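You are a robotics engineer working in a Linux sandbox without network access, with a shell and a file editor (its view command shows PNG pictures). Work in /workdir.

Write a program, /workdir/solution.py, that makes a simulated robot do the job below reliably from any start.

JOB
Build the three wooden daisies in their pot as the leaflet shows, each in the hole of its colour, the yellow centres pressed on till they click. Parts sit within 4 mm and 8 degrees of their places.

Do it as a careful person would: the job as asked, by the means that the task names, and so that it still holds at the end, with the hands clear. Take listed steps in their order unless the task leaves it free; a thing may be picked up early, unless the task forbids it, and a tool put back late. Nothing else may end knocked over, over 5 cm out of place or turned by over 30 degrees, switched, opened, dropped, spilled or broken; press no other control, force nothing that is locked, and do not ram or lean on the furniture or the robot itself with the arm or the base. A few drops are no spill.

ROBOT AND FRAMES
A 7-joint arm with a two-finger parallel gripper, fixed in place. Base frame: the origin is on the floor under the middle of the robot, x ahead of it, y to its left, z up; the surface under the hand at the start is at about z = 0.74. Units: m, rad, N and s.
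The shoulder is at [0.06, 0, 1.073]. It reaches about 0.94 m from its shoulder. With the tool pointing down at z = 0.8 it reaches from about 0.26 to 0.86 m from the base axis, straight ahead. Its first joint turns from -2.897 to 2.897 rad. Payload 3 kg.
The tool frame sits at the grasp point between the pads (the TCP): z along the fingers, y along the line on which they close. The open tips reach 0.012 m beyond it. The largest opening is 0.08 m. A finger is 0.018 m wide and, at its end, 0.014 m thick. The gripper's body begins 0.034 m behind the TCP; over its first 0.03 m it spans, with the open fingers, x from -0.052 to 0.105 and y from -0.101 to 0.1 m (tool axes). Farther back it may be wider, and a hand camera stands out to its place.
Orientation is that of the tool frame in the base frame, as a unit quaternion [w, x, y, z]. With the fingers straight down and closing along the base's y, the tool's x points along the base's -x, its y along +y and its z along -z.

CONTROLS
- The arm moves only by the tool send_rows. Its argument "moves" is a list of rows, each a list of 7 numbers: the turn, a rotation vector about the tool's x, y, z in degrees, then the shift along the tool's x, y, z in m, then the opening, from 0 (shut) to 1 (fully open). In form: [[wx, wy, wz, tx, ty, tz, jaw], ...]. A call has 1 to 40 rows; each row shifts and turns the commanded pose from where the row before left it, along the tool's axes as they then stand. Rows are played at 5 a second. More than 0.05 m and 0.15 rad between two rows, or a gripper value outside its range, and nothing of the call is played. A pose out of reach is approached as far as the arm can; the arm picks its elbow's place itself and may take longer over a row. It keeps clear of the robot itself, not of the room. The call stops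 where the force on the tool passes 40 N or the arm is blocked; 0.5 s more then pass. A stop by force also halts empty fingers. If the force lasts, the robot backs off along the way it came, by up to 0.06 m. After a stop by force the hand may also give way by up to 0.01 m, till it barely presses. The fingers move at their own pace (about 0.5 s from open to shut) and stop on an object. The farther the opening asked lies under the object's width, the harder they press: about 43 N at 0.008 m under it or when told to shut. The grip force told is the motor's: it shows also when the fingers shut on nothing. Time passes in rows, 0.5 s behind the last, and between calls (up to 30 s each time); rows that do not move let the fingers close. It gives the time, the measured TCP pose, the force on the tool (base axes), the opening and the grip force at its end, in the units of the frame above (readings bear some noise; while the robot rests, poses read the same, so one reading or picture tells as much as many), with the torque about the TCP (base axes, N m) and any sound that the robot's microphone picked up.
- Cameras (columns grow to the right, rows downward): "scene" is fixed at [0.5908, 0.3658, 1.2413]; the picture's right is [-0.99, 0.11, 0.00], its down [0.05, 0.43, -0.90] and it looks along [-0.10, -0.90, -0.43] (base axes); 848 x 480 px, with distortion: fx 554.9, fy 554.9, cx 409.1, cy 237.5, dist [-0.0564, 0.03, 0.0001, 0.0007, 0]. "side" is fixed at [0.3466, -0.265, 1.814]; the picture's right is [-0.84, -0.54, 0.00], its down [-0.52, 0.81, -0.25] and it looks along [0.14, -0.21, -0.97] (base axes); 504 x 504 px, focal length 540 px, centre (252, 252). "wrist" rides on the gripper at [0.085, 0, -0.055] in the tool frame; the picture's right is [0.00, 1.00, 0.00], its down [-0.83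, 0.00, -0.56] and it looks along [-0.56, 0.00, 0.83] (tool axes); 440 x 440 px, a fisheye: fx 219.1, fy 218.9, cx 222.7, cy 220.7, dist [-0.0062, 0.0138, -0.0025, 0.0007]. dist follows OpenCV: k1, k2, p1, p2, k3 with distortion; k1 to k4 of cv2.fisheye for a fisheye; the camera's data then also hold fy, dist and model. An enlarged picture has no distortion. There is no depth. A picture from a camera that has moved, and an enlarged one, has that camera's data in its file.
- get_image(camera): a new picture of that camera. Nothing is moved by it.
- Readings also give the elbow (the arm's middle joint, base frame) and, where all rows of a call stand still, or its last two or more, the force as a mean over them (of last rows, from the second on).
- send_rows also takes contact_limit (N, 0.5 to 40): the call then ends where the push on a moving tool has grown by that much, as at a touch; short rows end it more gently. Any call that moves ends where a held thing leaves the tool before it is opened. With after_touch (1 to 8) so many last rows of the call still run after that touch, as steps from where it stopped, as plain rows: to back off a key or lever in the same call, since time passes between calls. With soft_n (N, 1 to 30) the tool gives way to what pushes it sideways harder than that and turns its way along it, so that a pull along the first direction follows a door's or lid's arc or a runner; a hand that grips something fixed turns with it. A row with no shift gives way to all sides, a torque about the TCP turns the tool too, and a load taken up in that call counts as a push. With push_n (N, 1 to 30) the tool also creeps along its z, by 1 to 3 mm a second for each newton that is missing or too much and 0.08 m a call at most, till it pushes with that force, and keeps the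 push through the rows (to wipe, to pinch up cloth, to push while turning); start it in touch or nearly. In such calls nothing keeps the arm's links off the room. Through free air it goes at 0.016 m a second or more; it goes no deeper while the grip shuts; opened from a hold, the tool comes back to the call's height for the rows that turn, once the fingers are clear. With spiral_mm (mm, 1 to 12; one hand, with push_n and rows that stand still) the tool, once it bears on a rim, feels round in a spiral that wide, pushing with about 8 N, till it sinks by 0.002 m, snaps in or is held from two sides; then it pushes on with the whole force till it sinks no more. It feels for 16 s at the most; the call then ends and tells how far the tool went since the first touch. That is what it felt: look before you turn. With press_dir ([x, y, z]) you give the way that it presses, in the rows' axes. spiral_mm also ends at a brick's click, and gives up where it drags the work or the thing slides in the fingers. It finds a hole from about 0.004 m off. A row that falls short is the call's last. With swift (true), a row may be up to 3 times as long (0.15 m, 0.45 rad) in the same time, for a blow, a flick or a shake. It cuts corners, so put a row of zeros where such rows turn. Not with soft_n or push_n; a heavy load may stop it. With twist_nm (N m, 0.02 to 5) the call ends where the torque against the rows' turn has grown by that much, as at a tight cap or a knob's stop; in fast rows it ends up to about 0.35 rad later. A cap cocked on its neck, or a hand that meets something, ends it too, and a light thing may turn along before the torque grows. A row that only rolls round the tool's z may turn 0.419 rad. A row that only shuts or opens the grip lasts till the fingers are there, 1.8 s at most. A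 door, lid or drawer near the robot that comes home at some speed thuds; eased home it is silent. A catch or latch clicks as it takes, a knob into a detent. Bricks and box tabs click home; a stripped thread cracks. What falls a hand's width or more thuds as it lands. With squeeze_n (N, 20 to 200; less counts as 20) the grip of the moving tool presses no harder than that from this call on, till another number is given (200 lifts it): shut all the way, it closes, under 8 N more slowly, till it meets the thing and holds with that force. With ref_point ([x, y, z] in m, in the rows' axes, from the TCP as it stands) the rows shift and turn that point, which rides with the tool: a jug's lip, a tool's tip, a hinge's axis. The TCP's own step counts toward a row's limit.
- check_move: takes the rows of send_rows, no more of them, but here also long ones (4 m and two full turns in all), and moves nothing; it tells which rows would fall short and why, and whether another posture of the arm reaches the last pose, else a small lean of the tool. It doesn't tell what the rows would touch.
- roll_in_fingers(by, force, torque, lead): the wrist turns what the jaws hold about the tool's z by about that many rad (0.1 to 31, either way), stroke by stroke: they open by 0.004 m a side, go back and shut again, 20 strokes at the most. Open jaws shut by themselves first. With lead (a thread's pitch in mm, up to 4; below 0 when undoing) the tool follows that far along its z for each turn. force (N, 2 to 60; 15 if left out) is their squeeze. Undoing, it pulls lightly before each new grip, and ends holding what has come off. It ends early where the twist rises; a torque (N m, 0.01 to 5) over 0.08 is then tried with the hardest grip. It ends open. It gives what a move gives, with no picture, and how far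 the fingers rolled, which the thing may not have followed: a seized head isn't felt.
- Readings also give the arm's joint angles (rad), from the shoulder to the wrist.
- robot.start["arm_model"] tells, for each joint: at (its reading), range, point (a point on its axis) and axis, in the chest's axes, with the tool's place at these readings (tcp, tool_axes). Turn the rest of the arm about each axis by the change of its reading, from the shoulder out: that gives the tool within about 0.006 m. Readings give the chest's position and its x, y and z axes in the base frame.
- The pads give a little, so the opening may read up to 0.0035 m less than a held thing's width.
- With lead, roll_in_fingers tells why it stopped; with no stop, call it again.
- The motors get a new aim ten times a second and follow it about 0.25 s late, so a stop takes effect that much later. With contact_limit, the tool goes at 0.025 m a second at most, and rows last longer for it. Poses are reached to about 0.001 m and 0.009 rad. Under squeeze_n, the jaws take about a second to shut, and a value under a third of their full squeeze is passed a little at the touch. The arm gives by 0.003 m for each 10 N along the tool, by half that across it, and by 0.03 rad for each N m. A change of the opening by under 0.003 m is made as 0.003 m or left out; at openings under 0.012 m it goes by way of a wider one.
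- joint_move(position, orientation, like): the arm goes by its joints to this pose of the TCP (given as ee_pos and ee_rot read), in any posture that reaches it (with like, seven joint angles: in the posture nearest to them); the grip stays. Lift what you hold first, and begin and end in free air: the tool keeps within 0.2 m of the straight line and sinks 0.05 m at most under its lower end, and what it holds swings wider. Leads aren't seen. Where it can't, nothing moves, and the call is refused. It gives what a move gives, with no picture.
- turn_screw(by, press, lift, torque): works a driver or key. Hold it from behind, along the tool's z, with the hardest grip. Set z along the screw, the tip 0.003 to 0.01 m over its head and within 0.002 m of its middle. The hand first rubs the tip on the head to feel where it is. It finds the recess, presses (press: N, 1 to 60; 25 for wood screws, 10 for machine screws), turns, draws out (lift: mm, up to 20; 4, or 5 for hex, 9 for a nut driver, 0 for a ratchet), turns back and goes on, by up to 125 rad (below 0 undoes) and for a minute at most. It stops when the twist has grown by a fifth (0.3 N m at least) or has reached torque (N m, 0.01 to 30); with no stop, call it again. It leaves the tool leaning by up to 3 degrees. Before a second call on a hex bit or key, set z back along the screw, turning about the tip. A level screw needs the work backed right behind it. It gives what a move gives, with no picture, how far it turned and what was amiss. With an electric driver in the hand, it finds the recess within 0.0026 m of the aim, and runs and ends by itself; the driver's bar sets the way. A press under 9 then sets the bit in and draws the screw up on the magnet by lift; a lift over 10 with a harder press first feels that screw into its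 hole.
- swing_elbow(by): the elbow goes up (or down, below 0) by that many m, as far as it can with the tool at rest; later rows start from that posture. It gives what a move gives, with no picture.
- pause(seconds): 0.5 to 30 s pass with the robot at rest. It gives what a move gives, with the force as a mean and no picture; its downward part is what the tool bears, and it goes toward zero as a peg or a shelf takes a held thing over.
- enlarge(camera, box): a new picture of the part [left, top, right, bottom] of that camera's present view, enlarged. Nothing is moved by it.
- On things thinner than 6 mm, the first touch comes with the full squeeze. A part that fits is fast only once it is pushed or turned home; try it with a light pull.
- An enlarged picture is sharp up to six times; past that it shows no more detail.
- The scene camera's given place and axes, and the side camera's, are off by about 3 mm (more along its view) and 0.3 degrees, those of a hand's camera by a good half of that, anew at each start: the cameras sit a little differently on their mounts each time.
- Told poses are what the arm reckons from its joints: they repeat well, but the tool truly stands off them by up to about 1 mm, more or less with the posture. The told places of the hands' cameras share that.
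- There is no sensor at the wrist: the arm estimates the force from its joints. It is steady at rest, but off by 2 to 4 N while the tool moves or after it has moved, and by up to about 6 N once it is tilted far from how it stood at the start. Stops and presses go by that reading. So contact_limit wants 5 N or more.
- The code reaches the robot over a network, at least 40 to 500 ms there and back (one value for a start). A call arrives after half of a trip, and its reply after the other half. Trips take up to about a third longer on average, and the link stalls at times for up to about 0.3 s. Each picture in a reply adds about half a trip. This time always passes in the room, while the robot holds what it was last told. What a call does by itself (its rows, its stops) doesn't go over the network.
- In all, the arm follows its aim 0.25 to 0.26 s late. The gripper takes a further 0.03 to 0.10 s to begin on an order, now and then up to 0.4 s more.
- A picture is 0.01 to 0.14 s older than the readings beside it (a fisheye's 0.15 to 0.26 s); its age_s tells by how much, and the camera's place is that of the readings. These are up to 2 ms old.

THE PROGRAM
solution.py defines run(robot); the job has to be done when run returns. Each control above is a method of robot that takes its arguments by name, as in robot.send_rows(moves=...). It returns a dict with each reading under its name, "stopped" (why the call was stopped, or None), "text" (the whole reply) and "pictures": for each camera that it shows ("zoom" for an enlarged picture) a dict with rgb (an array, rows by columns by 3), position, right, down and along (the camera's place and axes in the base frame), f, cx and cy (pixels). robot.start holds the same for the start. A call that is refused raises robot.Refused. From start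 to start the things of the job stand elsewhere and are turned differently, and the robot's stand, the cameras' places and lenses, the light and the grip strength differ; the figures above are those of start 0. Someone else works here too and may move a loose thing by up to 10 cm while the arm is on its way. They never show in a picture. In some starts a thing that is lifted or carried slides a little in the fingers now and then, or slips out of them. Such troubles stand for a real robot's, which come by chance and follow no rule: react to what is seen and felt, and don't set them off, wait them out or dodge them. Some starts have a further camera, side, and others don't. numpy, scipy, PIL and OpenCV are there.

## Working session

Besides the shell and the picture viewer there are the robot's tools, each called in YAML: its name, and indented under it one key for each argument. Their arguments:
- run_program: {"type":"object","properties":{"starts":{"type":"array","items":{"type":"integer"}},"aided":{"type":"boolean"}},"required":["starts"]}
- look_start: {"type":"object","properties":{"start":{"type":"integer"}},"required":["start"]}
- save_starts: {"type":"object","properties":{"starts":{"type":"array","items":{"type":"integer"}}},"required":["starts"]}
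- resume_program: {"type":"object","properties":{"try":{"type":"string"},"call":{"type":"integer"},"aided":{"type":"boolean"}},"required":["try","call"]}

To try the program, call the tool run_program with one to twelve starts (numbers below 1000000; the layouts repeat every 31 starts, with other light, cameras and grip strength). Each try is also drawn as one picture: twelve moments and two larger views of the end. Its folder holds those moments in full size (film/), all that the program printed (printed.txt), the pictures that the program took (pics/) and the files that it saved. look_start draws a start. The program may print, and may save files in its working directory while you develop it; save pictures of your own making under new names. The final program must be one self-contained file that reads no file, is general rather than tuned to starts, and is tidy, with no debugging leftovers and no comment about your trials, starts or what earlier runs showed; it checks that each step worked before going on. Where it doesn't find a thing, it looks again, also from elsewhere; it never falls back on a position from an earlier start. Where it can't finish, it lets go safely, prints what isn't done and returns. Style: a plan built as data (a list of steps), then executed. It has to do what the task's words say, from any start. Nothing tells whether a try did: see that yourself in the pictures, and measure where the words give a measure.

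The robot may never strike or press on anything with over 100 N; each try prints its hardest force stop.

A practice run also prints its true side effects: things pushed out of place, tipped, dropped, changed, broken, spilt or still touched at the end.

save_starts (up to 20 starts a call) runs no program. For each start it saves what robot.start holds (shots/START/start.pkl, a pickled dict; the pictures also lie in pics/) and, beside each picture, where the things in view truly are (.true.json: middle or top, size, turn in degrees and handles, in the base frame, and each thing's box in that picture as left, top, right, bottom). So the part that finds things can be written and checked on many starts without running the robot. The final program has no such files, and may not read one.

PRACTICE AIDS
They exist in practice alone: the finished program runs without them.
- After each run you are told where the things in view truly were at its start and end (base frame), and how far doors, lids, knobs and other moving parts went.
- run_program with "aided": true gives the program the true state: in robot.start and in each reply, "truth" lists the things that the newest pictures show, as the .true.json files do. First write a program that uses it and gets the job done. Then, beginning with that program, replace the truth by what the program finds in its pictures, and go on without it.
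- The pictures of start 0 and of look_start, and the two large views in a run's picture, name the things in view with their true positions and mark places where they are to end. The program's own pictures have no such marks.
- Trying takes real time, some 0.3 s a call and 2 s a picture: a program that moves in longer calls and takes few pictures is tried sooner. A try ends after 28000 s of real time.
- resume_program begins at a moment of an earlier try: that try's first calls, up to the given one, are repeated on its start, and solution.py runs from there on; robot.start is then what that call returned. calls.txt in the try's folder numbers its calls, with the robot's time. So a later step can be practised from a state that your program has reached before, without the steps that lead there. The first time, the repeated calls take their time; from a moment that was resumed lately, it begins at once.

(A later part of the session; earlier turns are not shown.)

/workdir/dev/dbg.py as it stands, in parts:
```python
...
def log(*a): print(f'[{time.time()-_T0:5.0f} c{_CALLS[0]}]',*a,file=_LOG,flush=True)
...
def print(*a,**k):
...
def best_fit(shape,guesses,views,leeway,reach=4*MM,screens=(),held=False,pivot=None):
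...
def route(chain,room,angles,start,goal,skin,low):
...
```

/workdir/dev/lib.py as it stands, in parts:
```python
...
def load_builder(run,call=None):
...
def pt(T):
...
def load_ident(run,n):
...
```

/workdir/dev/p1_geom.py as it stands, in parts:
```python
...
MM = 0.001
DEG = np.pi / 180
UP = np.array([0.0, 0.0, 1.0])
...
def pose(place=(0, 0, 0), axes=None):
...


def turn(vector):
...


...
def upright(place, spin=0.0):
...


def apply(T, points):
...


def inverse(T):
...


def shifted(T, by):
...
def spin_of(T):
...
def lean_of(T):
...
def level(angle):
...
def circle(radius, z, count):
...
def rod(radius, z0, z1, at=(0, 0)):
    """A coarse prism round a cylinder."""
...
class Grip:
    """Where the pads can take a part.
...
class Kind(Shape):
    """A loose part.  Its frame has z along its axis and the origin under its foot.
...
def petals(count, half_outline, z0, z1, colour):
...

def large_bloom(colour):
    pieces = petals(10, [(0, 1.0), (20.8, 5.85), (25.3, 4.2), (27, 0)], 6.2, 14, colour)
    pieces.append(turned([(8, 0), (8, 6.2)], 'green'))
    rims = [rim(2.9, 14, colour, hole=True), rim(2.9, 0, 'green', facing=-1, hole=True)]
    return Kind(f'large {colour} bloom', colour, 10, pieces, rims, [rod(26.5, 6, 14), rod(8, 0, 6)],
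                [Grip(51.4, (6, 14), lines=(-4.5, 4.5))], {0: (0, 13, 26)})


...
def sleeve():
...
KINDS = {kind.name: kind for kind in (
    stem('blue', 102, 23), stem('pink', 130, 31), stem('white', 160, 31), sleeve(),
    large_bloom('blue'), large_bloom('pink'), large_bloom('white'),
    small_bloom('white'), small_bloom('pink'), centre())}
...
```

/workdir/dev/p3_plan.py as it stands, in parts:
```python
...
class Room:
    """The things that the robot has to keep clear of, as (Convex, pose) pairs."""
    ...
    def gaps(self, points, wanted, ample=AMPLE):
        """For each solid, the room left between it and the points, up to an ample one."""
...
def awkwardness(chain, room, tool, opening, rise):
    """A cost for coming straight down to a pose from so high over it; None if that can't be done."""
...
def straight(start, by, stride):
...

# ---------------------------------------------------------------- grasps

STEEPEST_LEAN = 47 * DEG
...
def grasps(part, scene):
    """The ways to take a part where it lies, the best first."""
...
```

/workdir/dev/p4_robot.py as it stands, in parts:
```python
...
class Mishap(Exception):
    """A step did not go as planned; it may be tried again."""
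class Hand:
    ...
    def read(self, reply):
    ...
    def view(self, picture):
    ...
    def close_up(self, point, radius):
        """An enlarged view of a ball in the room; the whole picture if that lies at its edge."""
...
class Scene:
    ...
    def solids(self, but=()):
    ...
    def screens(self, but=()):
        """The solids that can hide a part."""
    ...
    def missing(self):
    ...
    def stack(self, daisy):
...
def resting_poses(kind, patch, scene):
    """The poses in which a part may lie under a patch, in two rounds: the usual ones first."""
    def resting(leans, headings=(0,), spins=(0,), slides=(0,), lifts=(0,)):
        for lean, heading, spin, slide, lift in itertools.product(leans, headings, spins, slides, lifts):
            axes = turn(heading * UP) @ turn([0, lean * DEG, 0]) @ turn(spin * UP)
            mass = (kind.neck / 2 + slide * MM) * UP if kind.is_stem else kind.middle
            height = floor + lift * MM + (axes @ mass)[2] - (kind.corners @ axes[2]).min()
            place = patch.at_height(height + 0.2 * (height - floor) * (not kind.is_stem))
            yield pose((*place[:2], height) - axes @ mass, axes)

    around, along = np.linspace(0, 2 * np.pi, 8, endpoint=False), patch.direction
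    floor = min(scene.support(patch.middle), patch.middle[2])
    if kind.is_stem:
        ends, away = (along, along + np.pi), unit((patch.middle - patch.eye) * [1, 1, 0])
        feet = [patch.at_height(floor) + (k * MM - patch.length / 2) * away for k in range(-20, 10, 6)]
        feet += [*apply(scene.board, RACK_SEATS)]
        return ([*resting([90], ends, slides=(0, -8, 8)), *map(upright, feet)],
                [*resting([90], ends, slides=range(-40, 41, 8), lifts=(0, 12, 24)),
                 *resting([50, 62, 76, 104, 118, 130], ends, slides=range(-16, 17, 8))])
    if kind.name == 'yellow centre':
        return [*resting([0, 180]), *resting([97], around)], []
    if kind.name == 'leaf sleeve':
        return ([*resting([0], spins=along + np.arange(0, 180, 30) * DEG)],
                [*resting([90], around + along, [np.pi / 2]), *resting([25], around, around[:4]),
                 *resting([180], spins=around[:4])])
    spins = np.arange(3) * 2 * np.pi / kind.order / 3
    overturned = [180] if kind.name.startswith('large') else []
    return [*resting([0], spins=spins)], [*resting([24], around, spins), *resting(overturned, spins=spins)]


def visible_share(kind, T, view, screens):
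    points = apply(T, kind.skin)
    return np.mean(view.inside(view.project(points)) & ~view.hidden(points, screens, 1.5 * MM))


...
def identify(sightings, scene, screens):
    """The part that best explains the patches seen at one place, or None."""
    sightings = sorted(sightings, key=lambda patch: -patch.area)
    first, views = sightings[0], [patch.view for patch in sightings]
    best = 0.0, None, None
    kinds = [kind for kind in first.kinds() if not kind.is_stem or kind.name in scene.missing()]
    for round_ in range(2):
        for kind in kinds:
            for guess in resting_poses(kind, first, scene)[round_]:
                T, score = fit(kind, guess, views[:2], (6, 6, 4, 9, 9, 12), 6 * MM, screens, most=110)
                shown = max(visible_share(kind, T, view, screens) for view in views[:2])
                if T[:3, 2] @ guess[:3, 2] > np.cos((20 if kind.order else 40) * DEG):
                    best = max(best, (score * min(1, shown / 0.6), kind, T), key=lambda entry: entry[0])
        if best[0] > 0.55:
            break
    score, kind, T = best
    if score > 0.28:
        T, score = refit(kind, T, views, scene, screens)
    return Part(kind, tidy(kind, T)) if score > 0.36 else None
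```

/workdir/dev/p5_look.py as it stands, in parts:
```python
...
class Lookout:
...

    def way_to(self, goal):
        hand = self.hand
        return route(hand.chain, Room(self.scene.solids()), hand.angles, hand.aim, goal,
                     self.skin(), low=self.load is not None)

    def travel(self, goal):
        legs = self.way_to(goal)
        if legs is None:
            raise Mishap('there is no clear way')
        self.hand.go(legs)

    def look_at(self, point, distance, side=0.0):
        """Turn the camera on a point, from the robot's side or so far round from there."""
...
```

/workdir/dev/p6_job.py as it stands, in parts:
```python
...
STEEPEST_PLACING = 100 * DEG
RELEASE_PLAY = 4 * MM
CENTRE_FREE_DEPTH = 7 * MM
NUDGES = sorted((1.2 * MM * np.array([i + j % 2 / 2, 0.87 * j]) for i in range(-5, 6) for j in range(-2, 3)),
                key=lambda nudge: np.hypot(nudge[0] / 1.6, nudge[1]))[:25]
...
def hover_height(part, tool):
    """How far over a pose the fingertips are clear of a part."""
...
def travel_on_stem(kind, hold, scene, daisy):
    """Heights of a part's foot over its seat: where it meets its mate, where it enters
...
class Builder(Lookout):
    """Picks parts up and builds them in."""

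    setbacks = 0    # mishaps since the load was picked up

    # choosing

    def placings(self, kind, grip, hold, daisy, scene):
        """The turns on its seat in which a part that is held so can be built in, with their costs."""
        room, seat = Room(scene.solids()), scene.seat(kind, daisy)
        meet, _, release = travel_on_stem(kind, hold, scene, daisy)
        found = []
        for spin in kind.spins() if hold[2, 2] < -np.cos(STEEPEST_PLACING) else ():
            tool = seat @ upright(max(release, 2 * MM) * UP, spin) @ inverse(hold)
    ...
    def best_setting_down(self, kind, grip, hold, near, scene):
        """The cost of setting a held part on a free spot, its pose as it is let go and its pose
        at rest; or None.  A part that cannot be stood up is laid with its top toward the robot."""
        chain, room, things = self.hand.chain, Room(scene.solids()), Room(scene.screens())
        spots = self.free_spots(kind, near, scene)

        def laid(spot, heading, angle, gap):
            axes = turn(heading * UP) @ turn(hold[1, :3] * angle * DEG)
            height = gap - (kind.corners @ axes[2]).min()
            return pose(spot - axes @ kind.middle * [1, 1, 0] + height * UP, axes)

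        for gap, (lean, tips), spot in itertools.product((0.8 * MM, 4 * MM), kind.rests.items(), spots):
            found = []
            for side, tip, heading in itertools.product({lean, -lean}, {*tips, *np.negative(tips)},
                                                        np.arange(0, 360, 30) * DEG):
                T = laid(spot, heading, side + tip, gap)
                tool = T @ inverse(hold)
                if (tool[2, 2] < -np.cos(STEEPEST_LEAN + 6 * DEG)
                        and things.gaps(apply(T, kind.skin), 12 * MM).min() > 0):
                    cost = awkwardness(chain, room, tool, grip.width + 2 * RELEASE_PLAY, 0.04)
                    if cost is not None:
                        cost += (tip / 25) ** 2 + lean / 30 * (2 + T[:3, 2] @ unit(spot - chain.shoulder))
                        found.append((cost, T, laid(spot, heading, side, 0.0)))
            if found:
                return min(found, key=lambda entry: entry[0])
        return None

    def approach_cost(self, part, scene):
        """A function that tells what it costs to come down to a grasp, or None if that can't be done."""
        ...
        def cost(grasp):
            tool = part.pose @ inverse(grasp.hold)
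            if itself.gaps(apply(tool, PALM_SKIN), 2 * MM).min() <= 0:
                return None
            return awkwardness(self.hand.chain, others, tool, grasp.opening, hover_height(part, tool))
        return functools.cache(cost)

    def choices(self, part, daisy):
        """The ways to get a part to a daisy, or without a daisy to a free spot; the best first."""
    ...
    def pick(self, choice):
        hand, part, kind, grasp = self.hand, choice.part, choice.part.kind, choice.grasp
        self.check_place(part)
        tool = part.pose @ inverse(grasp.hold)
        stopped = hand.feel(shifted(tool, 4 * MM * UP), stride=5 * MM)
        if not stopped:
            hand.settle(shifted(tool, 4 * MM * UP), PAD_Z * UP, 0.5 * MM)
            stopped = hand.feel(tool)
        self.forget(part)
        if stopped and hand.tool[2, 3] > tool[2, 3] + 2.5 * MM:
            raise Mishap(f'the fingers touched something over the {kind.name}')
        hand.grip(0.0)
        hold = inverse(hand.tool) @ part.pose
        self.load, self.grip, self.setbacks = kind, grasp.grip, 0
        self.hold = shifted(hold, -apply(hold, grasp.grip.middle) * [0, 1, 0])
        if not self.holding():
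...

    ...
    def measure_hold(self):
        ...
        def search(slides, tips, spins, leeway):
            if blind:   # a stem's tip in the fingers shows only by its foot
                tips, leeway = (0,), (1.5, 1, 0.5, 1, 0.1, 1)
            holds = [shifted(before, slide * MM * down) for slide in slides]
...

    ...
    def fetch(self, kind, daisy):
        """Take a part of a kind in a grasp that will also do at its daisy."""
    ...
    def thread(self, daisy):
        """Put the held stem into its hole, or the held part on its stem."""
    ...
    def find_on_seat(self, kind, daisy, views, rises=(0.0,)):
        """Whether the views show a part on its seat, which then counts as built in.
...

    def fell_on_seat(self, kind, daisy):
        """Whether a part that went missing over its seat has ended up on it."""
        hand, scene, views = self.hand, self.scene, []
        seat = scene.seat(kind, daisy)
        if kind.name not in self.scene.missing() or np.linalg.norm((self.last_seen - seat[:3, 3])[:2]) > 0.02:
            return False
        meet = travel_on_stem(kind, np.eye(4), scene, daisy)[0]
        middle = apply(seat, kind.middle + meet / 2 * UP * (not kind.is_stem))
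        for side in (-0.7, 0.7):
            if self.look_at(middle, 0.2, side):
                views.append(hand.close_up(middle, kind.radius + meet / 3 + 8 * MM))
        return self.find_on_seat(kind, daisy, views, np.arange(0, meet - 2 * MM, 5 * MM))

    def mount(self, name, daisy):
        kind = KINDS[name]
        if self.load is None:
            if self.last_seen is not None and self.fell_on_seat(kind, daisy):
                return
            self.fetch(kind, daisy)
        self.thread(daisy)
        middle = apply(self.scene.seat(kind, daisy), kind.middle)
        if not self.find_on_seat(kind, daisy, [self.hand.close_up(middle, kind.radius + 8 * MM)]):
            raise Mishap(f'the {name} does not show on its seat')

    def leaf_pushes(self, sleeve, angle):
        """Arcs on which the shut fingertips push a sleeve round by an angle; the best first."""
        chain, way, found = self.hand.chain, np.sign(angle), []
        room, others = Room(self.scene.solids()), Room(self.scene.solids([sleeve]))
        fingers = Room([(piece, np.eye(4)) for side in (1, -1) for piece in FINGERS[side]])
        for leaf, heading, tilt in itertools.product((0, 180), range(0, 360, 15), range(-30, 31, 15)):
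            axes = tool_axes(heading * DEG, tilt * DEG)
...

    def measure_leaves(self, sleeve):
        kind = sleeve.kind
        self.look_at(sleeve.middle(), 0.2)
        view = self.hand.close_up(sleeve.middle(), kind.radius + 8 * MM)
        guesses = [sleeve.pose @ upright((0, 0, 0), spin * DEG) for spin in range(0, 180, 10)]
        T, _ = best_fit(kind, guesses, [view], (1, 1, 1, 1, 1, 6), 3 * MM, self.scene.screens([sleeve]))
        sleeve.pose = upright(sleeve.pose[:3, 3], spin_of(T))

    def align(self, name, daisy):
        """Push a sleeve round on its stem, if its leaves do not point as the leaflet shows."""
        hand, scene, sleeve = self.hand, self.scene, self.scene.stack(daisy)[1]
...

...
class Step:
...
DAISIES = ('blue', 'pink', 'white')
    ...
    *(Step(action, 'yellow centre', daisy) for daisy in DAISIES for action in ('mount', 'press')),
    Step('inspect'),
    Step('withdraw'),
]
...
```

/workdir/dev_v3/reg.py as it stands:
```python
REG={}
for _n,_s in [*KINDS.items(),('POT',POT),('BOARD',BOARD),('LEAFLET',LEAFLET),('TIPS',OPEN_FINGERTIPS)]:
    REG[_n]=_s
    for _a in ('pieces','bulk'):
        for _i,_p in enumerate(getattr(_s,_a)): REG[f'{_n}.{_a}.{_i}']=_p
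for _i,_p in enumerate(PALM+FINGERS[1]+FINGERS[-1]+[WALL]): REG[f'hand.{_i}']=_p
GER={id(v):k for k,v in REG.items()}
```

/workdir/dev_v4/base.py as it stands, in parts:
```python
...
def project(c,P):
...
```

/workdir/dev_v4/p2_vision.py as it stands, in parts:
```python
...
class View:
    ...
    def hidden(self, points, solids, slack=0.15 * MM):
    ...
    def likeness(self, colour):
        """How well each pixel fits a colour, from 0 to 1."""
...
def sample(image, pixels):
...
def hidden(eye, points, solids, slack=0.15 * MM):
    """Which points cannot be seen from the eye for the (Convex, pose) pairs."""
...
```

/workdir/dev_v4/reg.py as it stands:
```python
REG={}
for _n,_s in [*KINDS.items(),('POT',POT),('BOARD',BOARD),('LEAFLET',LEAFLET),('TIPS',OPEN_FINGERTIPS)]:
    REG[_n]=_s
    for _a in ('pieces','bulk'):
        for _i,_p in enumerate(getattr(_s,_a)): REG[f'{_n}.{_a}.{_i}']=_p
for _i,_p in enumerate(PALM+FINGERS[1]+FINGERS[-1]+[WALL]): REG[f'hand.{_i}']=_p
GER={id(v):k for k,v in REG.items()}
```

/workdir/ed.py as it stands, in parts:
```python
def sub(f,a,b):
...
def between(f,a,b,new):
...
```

View /tmp/a.png

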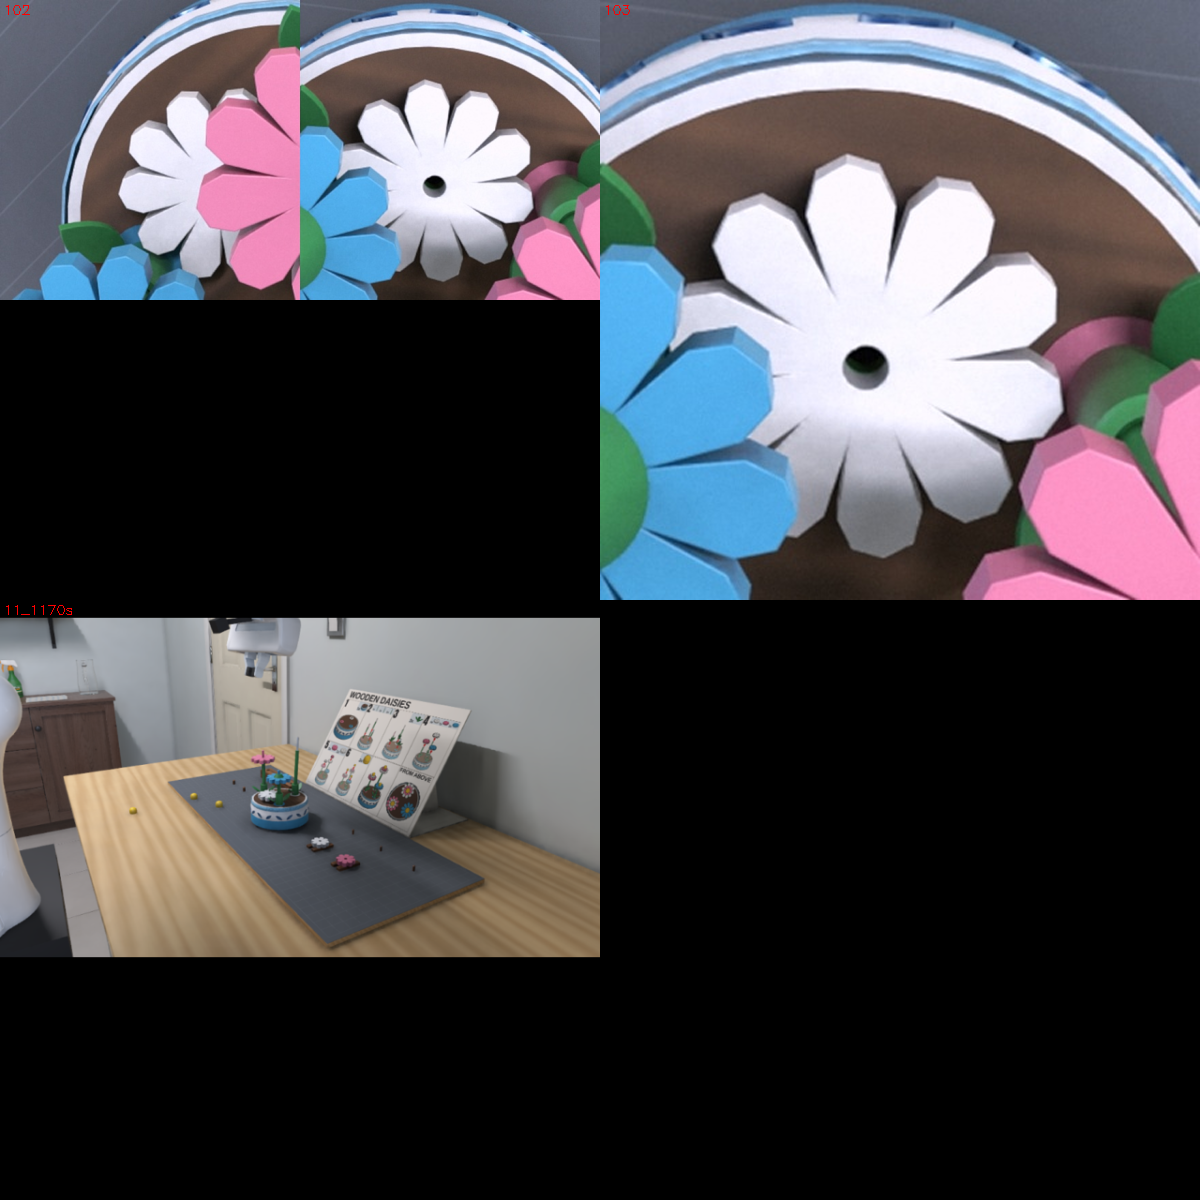

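```bash
cd /workdir && cat dev/p2_vision.py; sed -n 1,94p dev/p1_geom.py; cat ed.py
```

```text
# ---------------------------------------------------------------- pictures

# Middle hue, hue tolerance (degrees) and least saturation: in plain light, then in glare.
HUES = {'green': [(138, 42, 0.22)], 'blue': [(200, 19, 0.36), (187, 17, 0.25)],
        'pink': [(333, 27, 0.20), (307, 21, 0.11)], 'yellow': [(50, 13, 0.48), (56, 12, 0.38)]}
POINTING_ERROR = 0.1 * DEG
GRAZING = np.sin(10 * DEG)


def ramp(value, middle, width):
    return np.clip((value - middle) / width + 0.5, 0, 1)


def camera_pose(picture):
    return pose(picture['position'], rigid([picture['right'], picture['down'], picture['along']]))


class View:
    """A picture, its camera, and the hand as it stood then."""

    def __init__(self, picture, camera=None, tool=None, opening=0.0, balance=(1, 1, 1)):
        self.lens = picture
        self.rgb = np.asarray(picture['rgb'], np.float32) * np.float32(balance)
        self.camera = camera_pose(picture) if camera is None else camera
        self.eye, self.tool = self.camera[:3, 3], tool
        self.hand = [] if tool is None else hand_solids(tool, opening)
        self.enlarged, self.cache = picture.get('model') != 'fisheye', {}

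    def project(self, points):
        """Pixels (column, row) of points in the base frame."""
        q = (np.asarray(points) - self.eye) @ self.camera[:3, :3]
        k = self.lens.get('dist', (0, 0, 0, 0))
        if self.lens.get('model') == 'fisheye':
            off = np.hypot(q[..., 0], q[..., 1]) + 1e-12
            a = np.arctan2(off, q[..., 2])
            scale = a * (1 + k[0] * a ** 2 + k[1] * a ** 4 + k[2] * a ** 6 + k[3] * a ** 8) / off
        else:
            depth = np.maximum(q[..., 2], 1e-4)
            r2 = np.minimum((q[..., 0] ** 2 + q[..., 1] ** 2) / depth ** 2, 2.0)
            scale = (1 + k[0] * r2 + k[1] * r2 ** 2) / depth
        focal = [self.lens['f'], self.lens.get('fy', self.lens['f'])]
        return q[..., :2] * scale[..., None] * focal + [self.lens['cx'], self.lens['cy']]

    def inside(self, pixels, border=3):
        size = np.array(self.rgb.shape[1::-1])
        within = ((pixels > border) & (pixels < size - 1 - border)).all(-1)
        if self.lens.get('model') == 'fisheye':
            within &= np.linalg.norm(pixels - size / 2, axis=-1) < 0.52 * size[0]
        return within

    def hidden(self, points, solids, slack=0.15 * MM):
        return hidden(self.eye, points, self.hand + list(solids), slack)

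    def likeness(self, colour):
        """How well each pixel fits a colour, from 0 to 1."""
        if colour not in self.cache:
            soft = cv2.GaussianBlur(self.rgb, (0, 0), 0.8) / 255
            hue, saturation, value = cv2.split(cv2.cvtColor(soft, cv2.COLOR_RGB2HSV))
            if colour == 'any':
                fits = np.ones_like(value)
            elif colour == 'white':
                fits = ((1 - ramp(saturation, 0.25, 0.1)) * ramp(value, 0.25, 0.2)
                        * (1 - self.likeness('pink')))
            else:
                fits = ramp(value, 0.04, 0.04) * np.max(
                    [ramp(tolerance, np.abs(wrap(hue - middle, 360)), 0.4 * tolerance)
                     * ramp(saturation, least, 0.5 * min(least, 0.24))
                     for middle, tolerance, least in HUES[colour]], 0)
            self.cache[colour] = fits.astype(np.float32)
        return self.cache[colour]

    def slopes(self, blur):
        """The gradient of log brightness per channel, scaled to the height of a step."""
        if blur not in self.cache:
            soft = cv2.GaussianBlur(np.log(self.rgb + 20), (0, 0), blur)
            gain = 2.5 * np.hypot(blur, 0.9) / 8 / np.sqrt(3)
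            self.cache[blur] = [cv2.Sobel(soft, cv2.CV_32F, *d, scale=gain) for d in ((1, 0), (0, 1))]
        return self.cache[blur]


def sample(image, pixels):
    pixels = pixels.astype(np.float32)
    return cv2.remap(image, pixels[..., 0], pixels[..., 1], cv2.INTER_LINEAR,
                     borderMode=cv2.BORDER_REPLICATE)


def hidden(eye, points, solids, slack=0.15 * MM):
    """Which points cannot be seen from the eye for the (Convex, pose) pairs."""
    covered = np.zeros(len(points), bool)
    for piece, T in solids:
        back = inverse(T)
        start, ends = apply(back, eye), apply(back, points)
        middle, sight = (piece.low + piece.high) / 2 - start, ends - start
        along = np.clip(sight @ middle / (sight * sight).sum(1), 0, 1)
        near = ~covered & (np.linalg.norm(sight * along[:, None] - middle, axis=1)
                           < np.linalg.norm(piece.high - piece.low) / 2 - min(slack, 0))
        if near.any():
            covered[near] = piece.hides(start, ends[near], slack)
    return covered


# ---------------------------------------------------------------- laying a shape over pictures

def outline(shape, T, view, screens, most):
    """Indices of the shape's edge points that show in a view, and which border the background."""
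    point, _, first, second = shape.edges.transpose(1, 0, 2)
    sight = unit(apply(inverse(T), view.eye) - point)
    facing1, facing2 = (first * sight).sum(1), (second * sight).sum(1)
    contour = ((facing1 > 0) != (facing2 > 0)) & ~shape.is_rim
    crease = (facing1 > 0) & (facing2 > 0) & ((first * second).sum(1) < 0.5)
    chosen = np.flatnonzero(np.where(shape.is_rim, facing1 > GRAZING, contour | crease))
    chosen = chosen[view.inside(view.project(apply(T, point[chosen])))]
    if len(chosen) > 2 * most:
        chosen = chosen[np.linspace(0, len(chosen) - 1, 2 * most).astype(int)]
    world, own = apply(T, point[chosen]), [(piece, T) for piece in shape.pieces]
    covered = view.hidden(world, screens) | (~shape.is_rim[chosen] & hidden(view.eye, world, own))
    chosen = chosen[~covered]
    if len(chosen) > most:
        chosen = chosen[np.linspace(0, len(chosen) - 1, most).astype(int)]
    beside = apply(T, point[chosen] + 1.0 * MM * unit(first[chosen] + second[chosen]))
    beyond = view.eye + 3 * (beside - view.eye)
    outer = contour[chosen] & ~hidden(view.eye, beyond, own, 0.0)
    plain = outer | (np.maximum(facing1, facing2)[chosen] > GRAZING)
    return chosen[plain], outer[plain]


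def match_edges(shape, T, view, chosen, outer, reach):
    """Look across each edge point for the picture's edge.

    Gives the points, the directions in which they were sought (base frame), how far off
    the edge is there (m), the size of a pixel there (m) and how convincing the edge is.
    """
    point, tangent, first, second = shape.edges[chosen].transpose(1, 0, 2)
    point, tangent = apply(T, point), tangent @ T[:3, :3].T
    across = unit(np.cross(tangent, point - view.eye))
    sight = unit(point - view.eye)
    outward = np.where(shape.is_rim[chosen, None], second, unit(first) + unit(second)) @ T[:3, :3].T
    across *= np.where((across * (outward - sight * (outward * sight).sum(1, keepdims=True))).sum(1)
                       < 0, -1, 1)[:, None]
    pixel = view.project(point)
    ahead = unit(view.project(point + 1e-4 * tangent) - pixel)
    normal = ahead[:, ::-1] * [1, -1]
    gain = ((view.project(point + 1e-4 * across) - pixel) * normal).sum(1) / 1e-4
    normal *= np.sign(gain)[:, None]
    grain = 1 / np.maximum(np.abs(gain), 1.0)
    span = max(reach / np.median(grain), 3.0)
    stride = 1 if span < 14 else 2 if span < 36 else 3
    steps = np.arange(-int(span / stride) - 1, int(span / stride) + 2) * stride
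    lines = pixel[:, None] + steps[:, None] * normal[:, None]
    gx, gy = (sample(g, lines) for g in view.slopes(0.9 * stride))
    nx, ny = normal[:, 0, None, None], normal[:, 1, None, None]
    height = np.linalg.norm(gx * nx + gy * ny, axis=2)
    strength = np.maximum(height - np.linalg.norm(gx * ny - gy * nx, axis=2), 0)
    merit = strength ** 2 / (strength ** 2 + 0.09 ** 2) * (0.75 + 0.25 * np.minimum(strength, 1))
    merit *= view.inside(lines, 1)
    for colour in set(shape.colours[chosen]) - {'any'}:
        rows = shape.colours[chosen] == colour
        near = 1.5 + stride
        within, deeper, without = (
            sample(view.likeness(colour), lines[rows] + aside * normal[rows, None])
            for aside in (-near, -max(near, 1.2 * MM / np.median(grain)), near))
        merit[rows] *= 0.08 + 0.92 * np.maximum(within, 0.9 * deeper)
        if colour != 'white':
            merit[rows] *= 1 - 0.7 * without * outer[rows, None]
    left, middle, right = height[:, :-2], height[:, 1:-1], height[:, 2:]
    merit = merit[:, 1:-1] * ((middle >= left) & (middle > right))
    best = (merit * np.exp(-(steps[1:-1] / span) ** 2 * 1.5)).argmax(1)
    at = np.arange(len(best)), best
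    between = 0.5 * (left[at] - right[at]) / np.minimum(left[at] - 2 * middle[at] + right[at], -1e-6)
    offset = (steps[1:-1][best] + stride * np.clip(between, -0.5, 0.5)) * grain
    return point, across, offset, grain, merit[at]


def fit(shape, guess, views, leeway, reach=4 * MM, screens=(), held=False, pivot=None, most=260):
    """The pose near the guess at which the shape's edges lie on those of the views.

    leeway: the doubt in the guess, as three shifts (mm) and three turns (degrees) about the
    pivot.  With held, poses and leeway are in the tool's frame, else in the base frame.
    Several views may each see the shape a little shifted, as the camera never points quite as
    told.  Gives the pose and the share of the edges that were found.
    """
    pivot = shape.middle if pivot is None else pivot
    frames = [view.tool if held else np.eye(4) for view in views]
    astray = [POINTING_ERROR * np.linalg.norm(apply(F @ guess, pivot) - view.eye) * (len(views) > 1)
              for view, F in zip(views, frames)]
    doubts = np.r_[np.multiply(leeway, [MM] * 3 + [DEG] * 3), np.repeat(astray, 3)]
    prior, moved, T = np.diag(1 / (doubts + 1e-7) ** 2), np.zeros(len(doubts)), guess
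    reaches = [max(reach * 0.62 ** (k // 2), 0.4 * MM) for k in range(14)]
    for count, reach in enumerate(reaches[:reaches.index(reaches[-1]) + 2]):
        seen = [shifted(F @ T, by) for F, by in zip(frames, moved[6:].reshape(-1, 3))]
        if count in (0, 2, 5, 8):
            shown = [outline(shape, W, view, screens, most) for view, W in zip(views, seen)]
        found = []
        for view, F, W, own, (chosen, outer) in zip(views, frames, seen, np.eye(len(views)), shown):
            if len(chosen) > 5:
                point, across, offset, grain, merit = match_edges(shape, W, view, chosen, outer, reach)
                twist = np.cross(point - apply(W, pivot), across)
                rows = np.hstack([across @ F[:3, :3], twist @ F[:3, :3], np.kron(own, across)])
                found.append((rows, offset, grain, merit, np.full(len(merit), min(1, 30 / len(merit)))))
        if not found:
            return guess, 0.0
        rows, offset, grain, merit, share = (np.concatenate(column) for column in zip(*found))
        noise = np.maximum(0.7 * grain, 0.2 * reach)
        step = np.zeros(len(moved))
        for _ in range(4):
            weight = share * merit / noise ** 2 / (1 + ((offset - rows @ step) / (1.5 * noise)) ** 2)
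            step = np.linalg.solve((rows.T * weight) @ rows + prior,
                                   (rows.T * weight) @ offset - prior @ moved)
        moved += step
        axes = turn(step[3:6]) @ T[:3, :3]
        T = pose(apply(T, pivot) + step[:3] - axes @ pivot, axes)
    miss = (offset - rows @ step) / np.maximum(1.8 * grain, 0.35 * MM)
    return T, float(np.mean(merit * np.exp(-miss ** 2)))


def best_fit(shape, guesses, *arguments, **options):
    """The best of the fits from several guesses, of which the first is the likeliest."""
    fits = [fit(shape, guess, *arguments, **options) for guess in guesses]
    return max(fits, key=lambda entry: entry[1] * (1.12 if entry is fits[0] else 1))
"""Build the three wooden daisies in their pot, in the leaflet's order.

Every part is found by laying its drawing over the hand camera's pictures.
Grasps and paths are chosen against a model of the hand, the forearm and the
things on the table.  The job itself is the list PLAN near the end.
"""
import functools
import itertools
from dataclasses import dataclass, field, replace

import cv2
import numpy as np
from scipy.ndimage import maximum_filter1d
from scipy.spatial import ConvexHull
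from scipy.spatial.transform import Rotation

MM = 0.001
DEG = np.pi / 180
UP = np.array([0.0, 0.0, 1.0])
TABLE_Z = 0.74


# ---------------------------------------------------------------- geometry

def pose(place=(0, 0, 0), axes=None):
    T = np.eye(4)
    T[:3, 3] = place
    if axes is not None:
        T[:3, :3] = axes
    return T


def turn(vector):
    return cv2.Rodrigues(np.asarray(vector, float))[0]


def turn_between(A, B):
    """Rotation vector, in A's axes, from the axes of pose A to those of B."""
    return Rotation.from_matrix(A[:3, :3].T @ B[:3, :3]).as_rotvec()


def upright(place, spin=0.0):
    return pose(place, turn(spin * UP))


def apply(T, points):
    return np.asarray(points) @ T[:3, :3].T + T[:3, 3]


def inverse(T):
    return pose(-T[:3, :3].T @ T[:3, 3], T[:3, :3].T)


def shifted(T, by):
    return pose(T[:3, 3] + by, T[:3, :3])


def rigid(axes):
    """The rotation nearest to axes that were told in a few decimals."""
    return Rotation.from_matrix(np.array(axes, float).T).as_matrix()


def unit(v):
    return v / np.maximum(np.linalg.norm(v, axis=-1, keepdims=True), 1e-12)


def wrap(angle, period=2 * np.pi):
    return (angle + period / 2) % period - period / 2


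def spin_of(T):
    return np.arctan2(T[1, 0] - T[0, 1], T[0, 0] + T[1, 1])


def lean_of(T):
    return np.arccos(np.clip(T[2, 2], -1, 1))


def bearing(vector):
    return np.arctan2(vector[1], vector[0])


def level(angle):
    return np.array([np.cos(angle), np.sin(angle), 0.0])


def circle(radius, z, count):
    return np.array([radius * level(a) + z * UP for a in np.arange(count) * 2 * np.pi / count])


class Convex:
    """A convex solid, from its corners in mm."""

    def __init__(self, corners, colour=None):
def sub(f,a,b):
    s=open(f).read(); assert s.count(a)==1,(f,s.count(a),a[:60]); open(f,'w').write(s.replace(a,b))
def between(f,a,b,new):
    s=open(f).read(); assert s.count(a)==1,(f,s.count(a),a[:60]); i=s.index(a); j=s.index(b,i); open(f,'w').write(s[:i]+new+s[j:])
G,V,P,R,L,J,D=('/workdir/dev/'+n+'.py' for n in 'p1_geom p2_vision p3_plan p4_robot p5_look p6_job dbg'.split())
```

```bash
cd /workdir && cp -r dev dev_v5 && python3 - <<'E'
from ed import *
sub(G,"[Grip(51.4, (6, 14), lines=(-4.5, 4.5))], {0: (0, 13, 26)})","[Grip(51.4, (6, 14), lines=(-4.5, 4.5))], {0: (0, 13, 26, 64)})")
sub(R,"""    overturned = [180] if kind.name.startswith('large') else []
    return [*resting([0], spins=spins)], [*resting([24], around, spins), *resting(overturned, spins=spins)]
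""","""    return [*resting([0], spins=spins)], [*resting([24], around, spins)]


def hub_side(kind, T, view, screens):
    \"\"\"A large bloom's pose, turned over if its green hub shows on top of the petals.\"\"\"
    over = T @ pose((kind.height + HUB_HEIGHT) * UP, turn([np.pi, 0, 0]))
    ring = apply(over, circle(5.5 * MM, 0, 16))
    green = sample(view.likeness('green'), view.project(ring)[None])[0][~view.hidden(ring, screens)]
    return over if len(green) and green.mean() > 0.6 else T
""")
sub(R,"""    if score > 0.28:
        T, score = refit""","""    if score > 0.28:
        T = hub_side(kind, T, views[0], screens) if kind.name.startswith('large') else T
        T, score = refit""")
sub(G,"""def large_bloom(colour):
""","""HUB_HEIGHT = 6.2 * MM


def large_bloom(colour):
""")
sub(J,"""        for gap, (lean, tips), spot in itertools.product((0.8 * MM, 4 * MM), kind.rests.items(), spots):
""","""        for (gap, steepest), (lean, tips), spot in itertools.product(RELEASES, kind.rests.items(), spots):
""")
sub(J,"""                if (tool[2, 2] < -np.cos(STEEPEST_LEAN + 6 * DEG)
                        and things.gaps(apply(T, kind.skin), 12 * MM).min() > 0):
""","""                if tool[2, 2] < -np.cos(steepest) and things.gaps(apply(T, kind.skin), 12 * MM).min() > 0:
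""")
sub(J,"RELEASE_PLAY = 4 * MM\n","RELEASE_PLAY = 4 * MM\nRELEASES = [(0.8 * MM, 53 * DEG), (4 * MM, 53 * DEG), (32 * MM, 90 * DEG)]   # gap, lean of the tool\n")
# sidestep
sub(P,"""# ---------------------------------------------------------------- grasps
""","""def way_out(room, start, skin):
    \"\"\"The shortest level way from a pose to one with nothing overhead; none if there is none.\"\"\"
    for reach, angle in [(0, 0), *itertools.product((0.015, 0.03, 0.045), range(0, 360, 30))]:
        way = [start] + straight(start, reach * level(angle * DEG), 5 * MM)
        if all(room.gaps(apply(T, skin[0]), skin[1]).min() > 0
               for T in way[1:] + straight(way[-1], 0.15 * UP, 0.01)):
            return way
    return [start]


# ---------------------------------------------------------------- grasps
""")
sub(P,"""from a pose to one with nothing overhead; none if there is none.""","""from a pose to one with nothing overhead; it begins with that pose.""")
between(L,"    def way_to(self, goal):","    def travel(self, goal):","""    def way_to(self, goal):
        \"\"\"The legs of a clear way to a goal, or None; it goes sideways under what hangs over its ends.\"\"\"
        hand, room, skin, low = self.hand, Room(self.scene.solids()), self.skin(), self.load is not None
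        legs = route(hand.chain, room, hand.angles, hand.aim, goal, skin, low)
        if legs is None:
            out, back = way_out(room, hand.aim, skin), way_out(room, goal, skin)
            if len(out + back) > 2:
                legs = route(hand.chain, room, hand.angles, out[-1], back[-1], skin, low)
                return legs and (out[1:], *legs, back[-2::-1])
        return legs

""")
# blocked grasps
sub(J,"""            return awkwardness(self.hand.chain, others, tool, grasp.opening, hover_height(part, tool))
""","""            cost = awkwardness(self.hand.chain, others, tool, grasp.opening, hover_height(part, tool))
            touches = sum(np.linalg.norm(T[:3, 3] - tool[:3, 3]) < 8 * MM
                          and abs(T[:3, 1] @ tool[:3, 1]) > np.cos(15 * DEG) for T in self.touched)
            return cost and cost + 3 * touches
""")
sub(J,"""            raise Mishap(f'the fingers touched something over the {kind.name}')
""","""            self.touched += (tool,)
            raise Mishap(f'the fingers touched something over the {kind.name}')
""")
sub(J,"""    setbacks = 0    # mishaps since the load was picked up
""","""    setbacks = 0    # mishaps since the load was picked up
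    touched = ()    # grasp poses on the way to which the fingers met something
""")
sub(J,"""        if blind:   # a stem's tip in the fingers shows only by its foot
""" if False else "   # a stem's tip in the fingers shows only by its foot","   # with its foot hidden, a stem's tilt cannot be seen")
between(J,"    def measure_leaves(self, sleeve):","    def align(self","""    def measure_leaves(self, sleeve):
        kind = sleeve.kind
        views = [self.hand.close_up(sleeve.middle(), kind.radius + 8 * MM)
                 for side in (-0.5, 0.5) if self.look_at(sleeve.middle(), 0.2, side)]
        guesses = [sleeve.pose @ upright((0, 0, 0), spin * DEG) for spin in range(0, 180, 10)]
        T, score = best_fit(kind, guesses, views, (1, 1, 1, 1, 1, 6), 3 * MM, self.scene.screens([sleeve]))
        if score > 0.3:
            sleeve.pose = upright(sleeve.pose[:3, 3], spin_of(T))

""")
between(J,"    def fell_on_seat(self","    def leaf_pushes(","""    def fell_on_seat(self, kind, daisy):
        \"\"\"Whether a part that went missing over its seat has ended up on it.\"\"\"
        seat = self.scene.seat(kind, daisy)
        if np.linalg.norm((self.last_seen - seat[:3, 3])[:2]) > 0.02:
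            return False
        meet = travel_on_stem(kind, np.eye(4), self.scene, daisy)[0]
        middle = apply(seat, kind.middle + meet / 2 * UP * (not kind.is_stem))
        views = [self.hand.close_up(middle, kind.radius + meet / 3 + 8 * MM)
                 for side in (-0.7, 0.7) if self.look_at(middle, 0.2, side)]
        return self.find_on_seat(kind, daisy, views, np.arange(0, meet - 2 * MM, 5 * MM))

    def mount(self, name, daisy):
        kind, scene = KINDS[name], self.scene
        if (self.load is None and name in scene.missing() and self.last_seen is not None
                and np.linalg.norm((self.last_seen - scene.pot[:3, 3])[:2]) < 0.12):
            for part in scene.parts:    # a part that was lost over the pot may have hit the leaves
                if part.daisy and part.kind.name == 'leaf sleeve':
                    self.measure_leaves(part)
            if self.fell_on_seat(kind, daisy):
                return
        if self.load is None:
            self.fetch(kind, daisy)
        self.thread(daisy)
        middle = apply(scene.seat(kind, daisy), kind.middle)
        if not self.find_on_seat(kind, daisy, [self.hand.close_up(middle, kind.radius + 8 * MM)]):
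            raise Mishap(f'the {name} does not show on its seat')

""")
sub(J,"""    Step('inspect'),
""","""    *(Step('align', 'leaf sleeve', daisy) for daisy in DAISIES),
    Step('inspect'),
""")
E
grep -n "large blue bloom\|ident#" runs/021_start13/log.txt | grep -A1 "identify" | cut -c1-150;  grep -n "large white bloom\|ident#" runs/021_start15/log.txt | grep -A1 "identify" | cut -c1-150 | head -12; ls runs/021_start31/states | sort -n | tail -3
```

```text
25:[   64 c55] identify blue 2 at [123.06  62.45   8.  ] area 2619 len 61 -> large blue bloom 1.0s
26:[   64 c55]   ident#10
--
267:[  469 c230] identify blue 2 at [66.26 97.05  8.  ] area 2470 len 58 -> large blue bloom 0.4s
268:[  469 c230]   ident#77
--
296:[  502 c251] identify blue 2 at [95.5  30.13  8.  ] area 1773 len 54 -> large blue bloom 0.5s
297:[  502 c251]   ident#84
31:[   47 c54] identify white 2 at [343.77 138.19   8.  ] area 1379 len 67 -> large white bloom 1.9s
32:[   47 c54]   ident#13
--
359:[  549 c364] identify white 2 at [59.52 66.24  8.  ] area 785 len 49 -> large white bloom 0.6s
360:[  549 c364]   ident#96
--
386:[  583 c386] identify white 2 at [59.49 66.21  8.  ] area 758 len 49 -> large white bloom 0.7s
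387:[  583 c386]   ident#102
--
413:[  616 c407] identify white 2 at [59.92 65.88  8.  ] area 783 len 50 -> large white bloom 0.6s
414:[  616 c407]   ident#108
--
498.pkl
504.pkl
512.pkl
```

```bash
cd /workdir && cat > t_flip.py <<'E'
exec(open('dev/lib.py').read())
import re
for run in sorted(glob.glob('runs/02[01]_*')):
    L=open(run+'/log.txt').read().split('\n'); out=[]
    for a,b in zip(L,L[1:]):
        if 'identify' in a and '-> large' in a and 'ident#' in b:
            n=int(b.split('#')[1]); s,sc,truth=load_ident(run,n); p=identify(s,sc,sc.screens())
            if p is None: out.append((n,None)); continue
            t=[t for t in truth if t['name']==p.kind.name][0]
            out.append((n,round(lean_of(p.pose)/DEG),t['tilt'],round(float(np.linalg.norm(p.middle()-t['centre'])/MM),1)))
    print(run,out)
for run,n,call,daisy in (('runs/021_start13',84,260,'blue'),('runs/021_start15',96,364,'white')):
    b=load_builder(run,call); s,sc,truth=load_ident(run,n); part=identify(s,sc,sc.screens()); sc.parts.append(part); b.scene=sc
    t=time.time(); ch=b.choices(part,daisy); print(run,len(ch),time.time()-t)
    for c in ch[:4]:
        tool=part.pose@inverse(c.grasp.hold); r=b.best_setting_down(part.kind,c.grasp.grip,c.grasp.hold,part.middle(),sc)
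        print(round(c.cost,1),c.detour,pt(tool),'->',r and (pt(r[1]@inverse(c.grasp.hold)),lean_of(r[1])/DEG))
E
python3 t_flip.py
cat > t_lp.py <<'E'
exec(open('dev/lib.py').read())
b=load_builder('runs/021_start31',504)
for daisy in DAISIES:
    sl=b.scene.stack(daisy)[1]; P0=sl.pose.copy(); out=[]
    for off in (-80,-45,-15,15,45,80):
        sl.pose=P0@upright((0,0,0),off*DEG); t=time.time()
        arcs=b.leaf_pushes(sl,-np.clip(off,-35,35)*DEG); out.append((off,len(arcs),sum(b.way_to(shifted(a[0],30*MM*UP)) is not None for a in arcs[:2])))
    sl.pose=P0; print(daisy,out)
E
python3 t_lp.py
```

```text
runs/020_start13 [(7, 0, 0, 1.4), (10, 0, 0, 1.0), (13, 0, 0, 1.4)]
runs/020_start14 [(8, 0, 0, 1.3), (11, 0, 0, 1.2), (14, 0, 0, 1.1)]
runs/020_start15 [(7, 0, 0, 0.5), (10, 0, 0, 0.6), (13, 0, 0, 0.7)]
runs/020_start3 [(7, 0, 0, 1.6), (10, 0, 0, 1.3), (25, 27, 27, 1.1)]
runs/020_start8 [(8, 0, 0, 1.7), (11, 0, 0, 1.4), (29, 29, 29, 2.2)]
runs/020_start9 [(7, 0, 0, 2.1), (11, 0, 0, 2.0), (14, 0, 0, 1.9)]
runs/021_start13 [(7, 0, 0, 1.4), (10, 0, 0, 1.0), (13, 0, 0, 1.4), (77, 0, 0, 0.6), (84, 180, 180, 1.1)]
runs/021_start14 [(8, 0, 0, 1.3), (11, 0, 0, 1.2), (14, 0, 0, 1.1)]
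runs/021_start15 [(7, 0, 0, 0.4), (10, 0, 0, 0.5), (13, 0, 0, 0.5), (96, 180, 180, 0.7), (102, 180, 180, 0.8), (108, 180, 180, 0.9), (114, 180, 180, 0.8), (120, 180, 180, 0.9), (125, 180, 180, 0.8), (129, None)]
runs/021_start17 [(7, 0, 0, 1.2), (10, 0, 0, 1.0), (13, 0, 0, 1.2)]
runs/021_start18 [(8, 0, 0, 1.0), (11, 0, 0, 0.8), (19, 11, 11, 1.1), (79, 0, 0, 1.1), (84, 0, 0, 1.0), (89, 0, 0, 1.0), (94, 0, 0, 1.2), (99, 0, 0, 1.2), (104, 0, 0, 1.1), (109, 0, 0, 1.1)]
runs/021_start31 [(8, 0, 0, 1.5), (11, 0, 0, 1.6), (13, None), (97, 0, 0, 0.8)]
runs/021_start13 0 0.24705004692077637
runs/021_start15 0 0.27652549743652344
blue [(-80, 2, 2), (-45, 1, 1), (-15, 3, 2), (15, 2, 2), (45, 0, 0), (80, 2, 2)]
pink [(-80, 0, 0), (-45, 0, 0), (-15, 1, 1), (15, 1, 1), (45, 0, 0), (80, 0, 0)]
white [(-80, 0, 0), (-45, 0, 0), (-15, 0, 0), (15, 0, 0), (45, 0, 0), (80, 0, 0)]
```

```bash
cd /workdir && python3 - <<'E'
from ed import *
between(R,"def hub_side(","def visible_share(",'''def right_side_up(kind, T, view, screens):
    """A large bloom's pose, turned over if need be: its green hub shows if that lies on top."""
    over = T @ pose((kind.height + HUB_HEIGHT) * UP, turn([np.pi, 0, 0]))
    hub_up, hub_down = sorted((T, over), key=lambda side: side[2, 2])
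    ring = apply(hub_up, circle(5.5 * MM, 0, 16))
    green = sample(view.likeness('green'), view.project(ring)[None])[0][~view.hidden(ring, screens)]
    return hub_up if len(green) and green.mean() > 0.6 else hub_down


''')
sub(R,"T = hub_side(kind","T = right_side_up(kind")
sub(R,"""    return [*resting([0], spins=spins)], [*resting([24], around, spins)]
""","""    overturned = [180] if kind.name.startswith('large') else []
    return [*resting([0], spins=spins)], [*resting([24], around, spins), *resting(overturned, spins=spins)]
""")
sub(J,"range(0, 360, 15), range(-30, 31, 15)):","range(0, 360, 15), range(-60, 61, 15)):")
E
python3 t_lp.py
cat > t_f2.py <<'E'
exec(open('dev/lib.py').read())
for run,n,call,daisy in (('runs/021_start13',84,260,'blue'),('runs/021_start15',96,364,'white')):
    b=load_builder(run,call); s,sc,truth=load_ident(run,n); part=identify(s,sc,sc.screens()); sc.parts.append(part); b.scene=sc
    gs=grasps(part,sc); ap=b.approach_cost(part,sc); print(len(gs),sorted({round(g.tilt/DEG) for g in gs}),sorted({round(g.tilt/DEG) for g in gs if ap(g) is not None}))
    seen=set()
    for g in gs:
        if round(g.tilt/DEG) in seen or abs(g.tilt)>160*DEG: continue
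        seen.add(round(g.tilt/DEG)); r=b.best_setting_down(part.kind,g.grip,g.hold,part.middle(),sc)
        print(round(g.tilt/DEG),apply(g.hold,part.kind.middle)/MM,r and (r[0],pt(r[1]@inverse(g.hold)),lean_of(r[1])/DEG))
E
python3 t_f2.py
```

```text
blue [(-80, 6, 2), (-45, 11, 2), (-15, 11, 2), (15, 12, 2), (45, 2, 2), (80, 5, 2)]
pink [(-80, 4, 2), (-45, 2, 1), (-15, 5, 2), (15, 5, 2), (45, 4, 2), (80, 5, 2)]
white [(-80, 0, 0), (-45, 0, 0), (-15, 0, 0), (15, 0, 0), (45, 0, 0), (80, 0, 0)]
60 [-180, -172, 172] []
60 [-180, -172, 172] []
```

```bash
cd /workdir && python3 - <<'E'
from ed import *
sub(G,"""    return Kind(f'large {colour} bloom', colour, 10, pieces, rims, [rod(26.5, 6, 14), rod(8, 0, 6)],
                [Grip(51.4, (6, 14), lines=(-4.5, 4.5))], {0: (0, 13, 26, 64)})
""","""    by_petals = Grip(51.4, (6, 14), lines=(-4.5, 4.5))
    by_hub = Grip(16, (0, 6), spins=(0, 18), gap=9)     # for one that lies on its face
    return Kind(f'large {colour} bloom', colour, 10, pieces, rims, [rod(26.5, 6, 14), rod(8, 0, 6)],
                [by_petals, by_hub], {0: (0, 13, 26, 64)})
""")
E
python3 t_f2.py
```

```text
540 [-180, -172, -165, -158, -150, -142, -135, 135, 142, 150, 158, 165, 172] [-158, -150, -142, 135, 142, 150, 158]
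158 [-8.5307  0.     15.0955] None
-158 [ 8.5307 -0.     15.0955] None
150 [-10.       0.      14.8641] None
-150 [10.     -0.     14.8641] (np.float64(8.003649344945055), '[508.2 410.5 796.4] head 174 tilt -86 roll -0', np.float64(64.0))
142 [-10.435    0.      14.5734] None
-142 [10.435  -0.     14.5734] (np.float64(7.23687722086496), '[521.6 -87.4 798. ] head -96 tilt -78 roll 0', np.float64(64.0))
135 [-10.8284   0.      13.7284] None
-135 [10.8284 -0.     13.7284] (np.float64(6.623017111456036), '[536.7 -80.8 799.6] head -36 tilt -71 roll 0', np.float64(64.0))
540 [-180, -172, -165, -158, -150, -142, -135, 135, 142, 150, 158, 165, 172] []
-158 [ 8.5307 -0.     15.0955] None
158 [-8.5307  0.     15.0955] None
-150 [ 9.     -0.     14.8641] None
150 [-9.      0.     14.8641] None
-142 [10.435  -0.     14.0734] (np.float64(7.123190174003679), '[ 574.  -237.2  798.1] head -90 tilt -79 roll 0', np.float64(63.999999999999986))
142 [-10.435    0.      14.0734] None
-135 [10.8284 -0.     13.7284] (np.float64(6.7198563629585415), '[ 574.  -237.8  799.8] head -90 tilt -71 roll 0', np.float64(64.0))
135 [-10.8284   0.      13.7284] None
```

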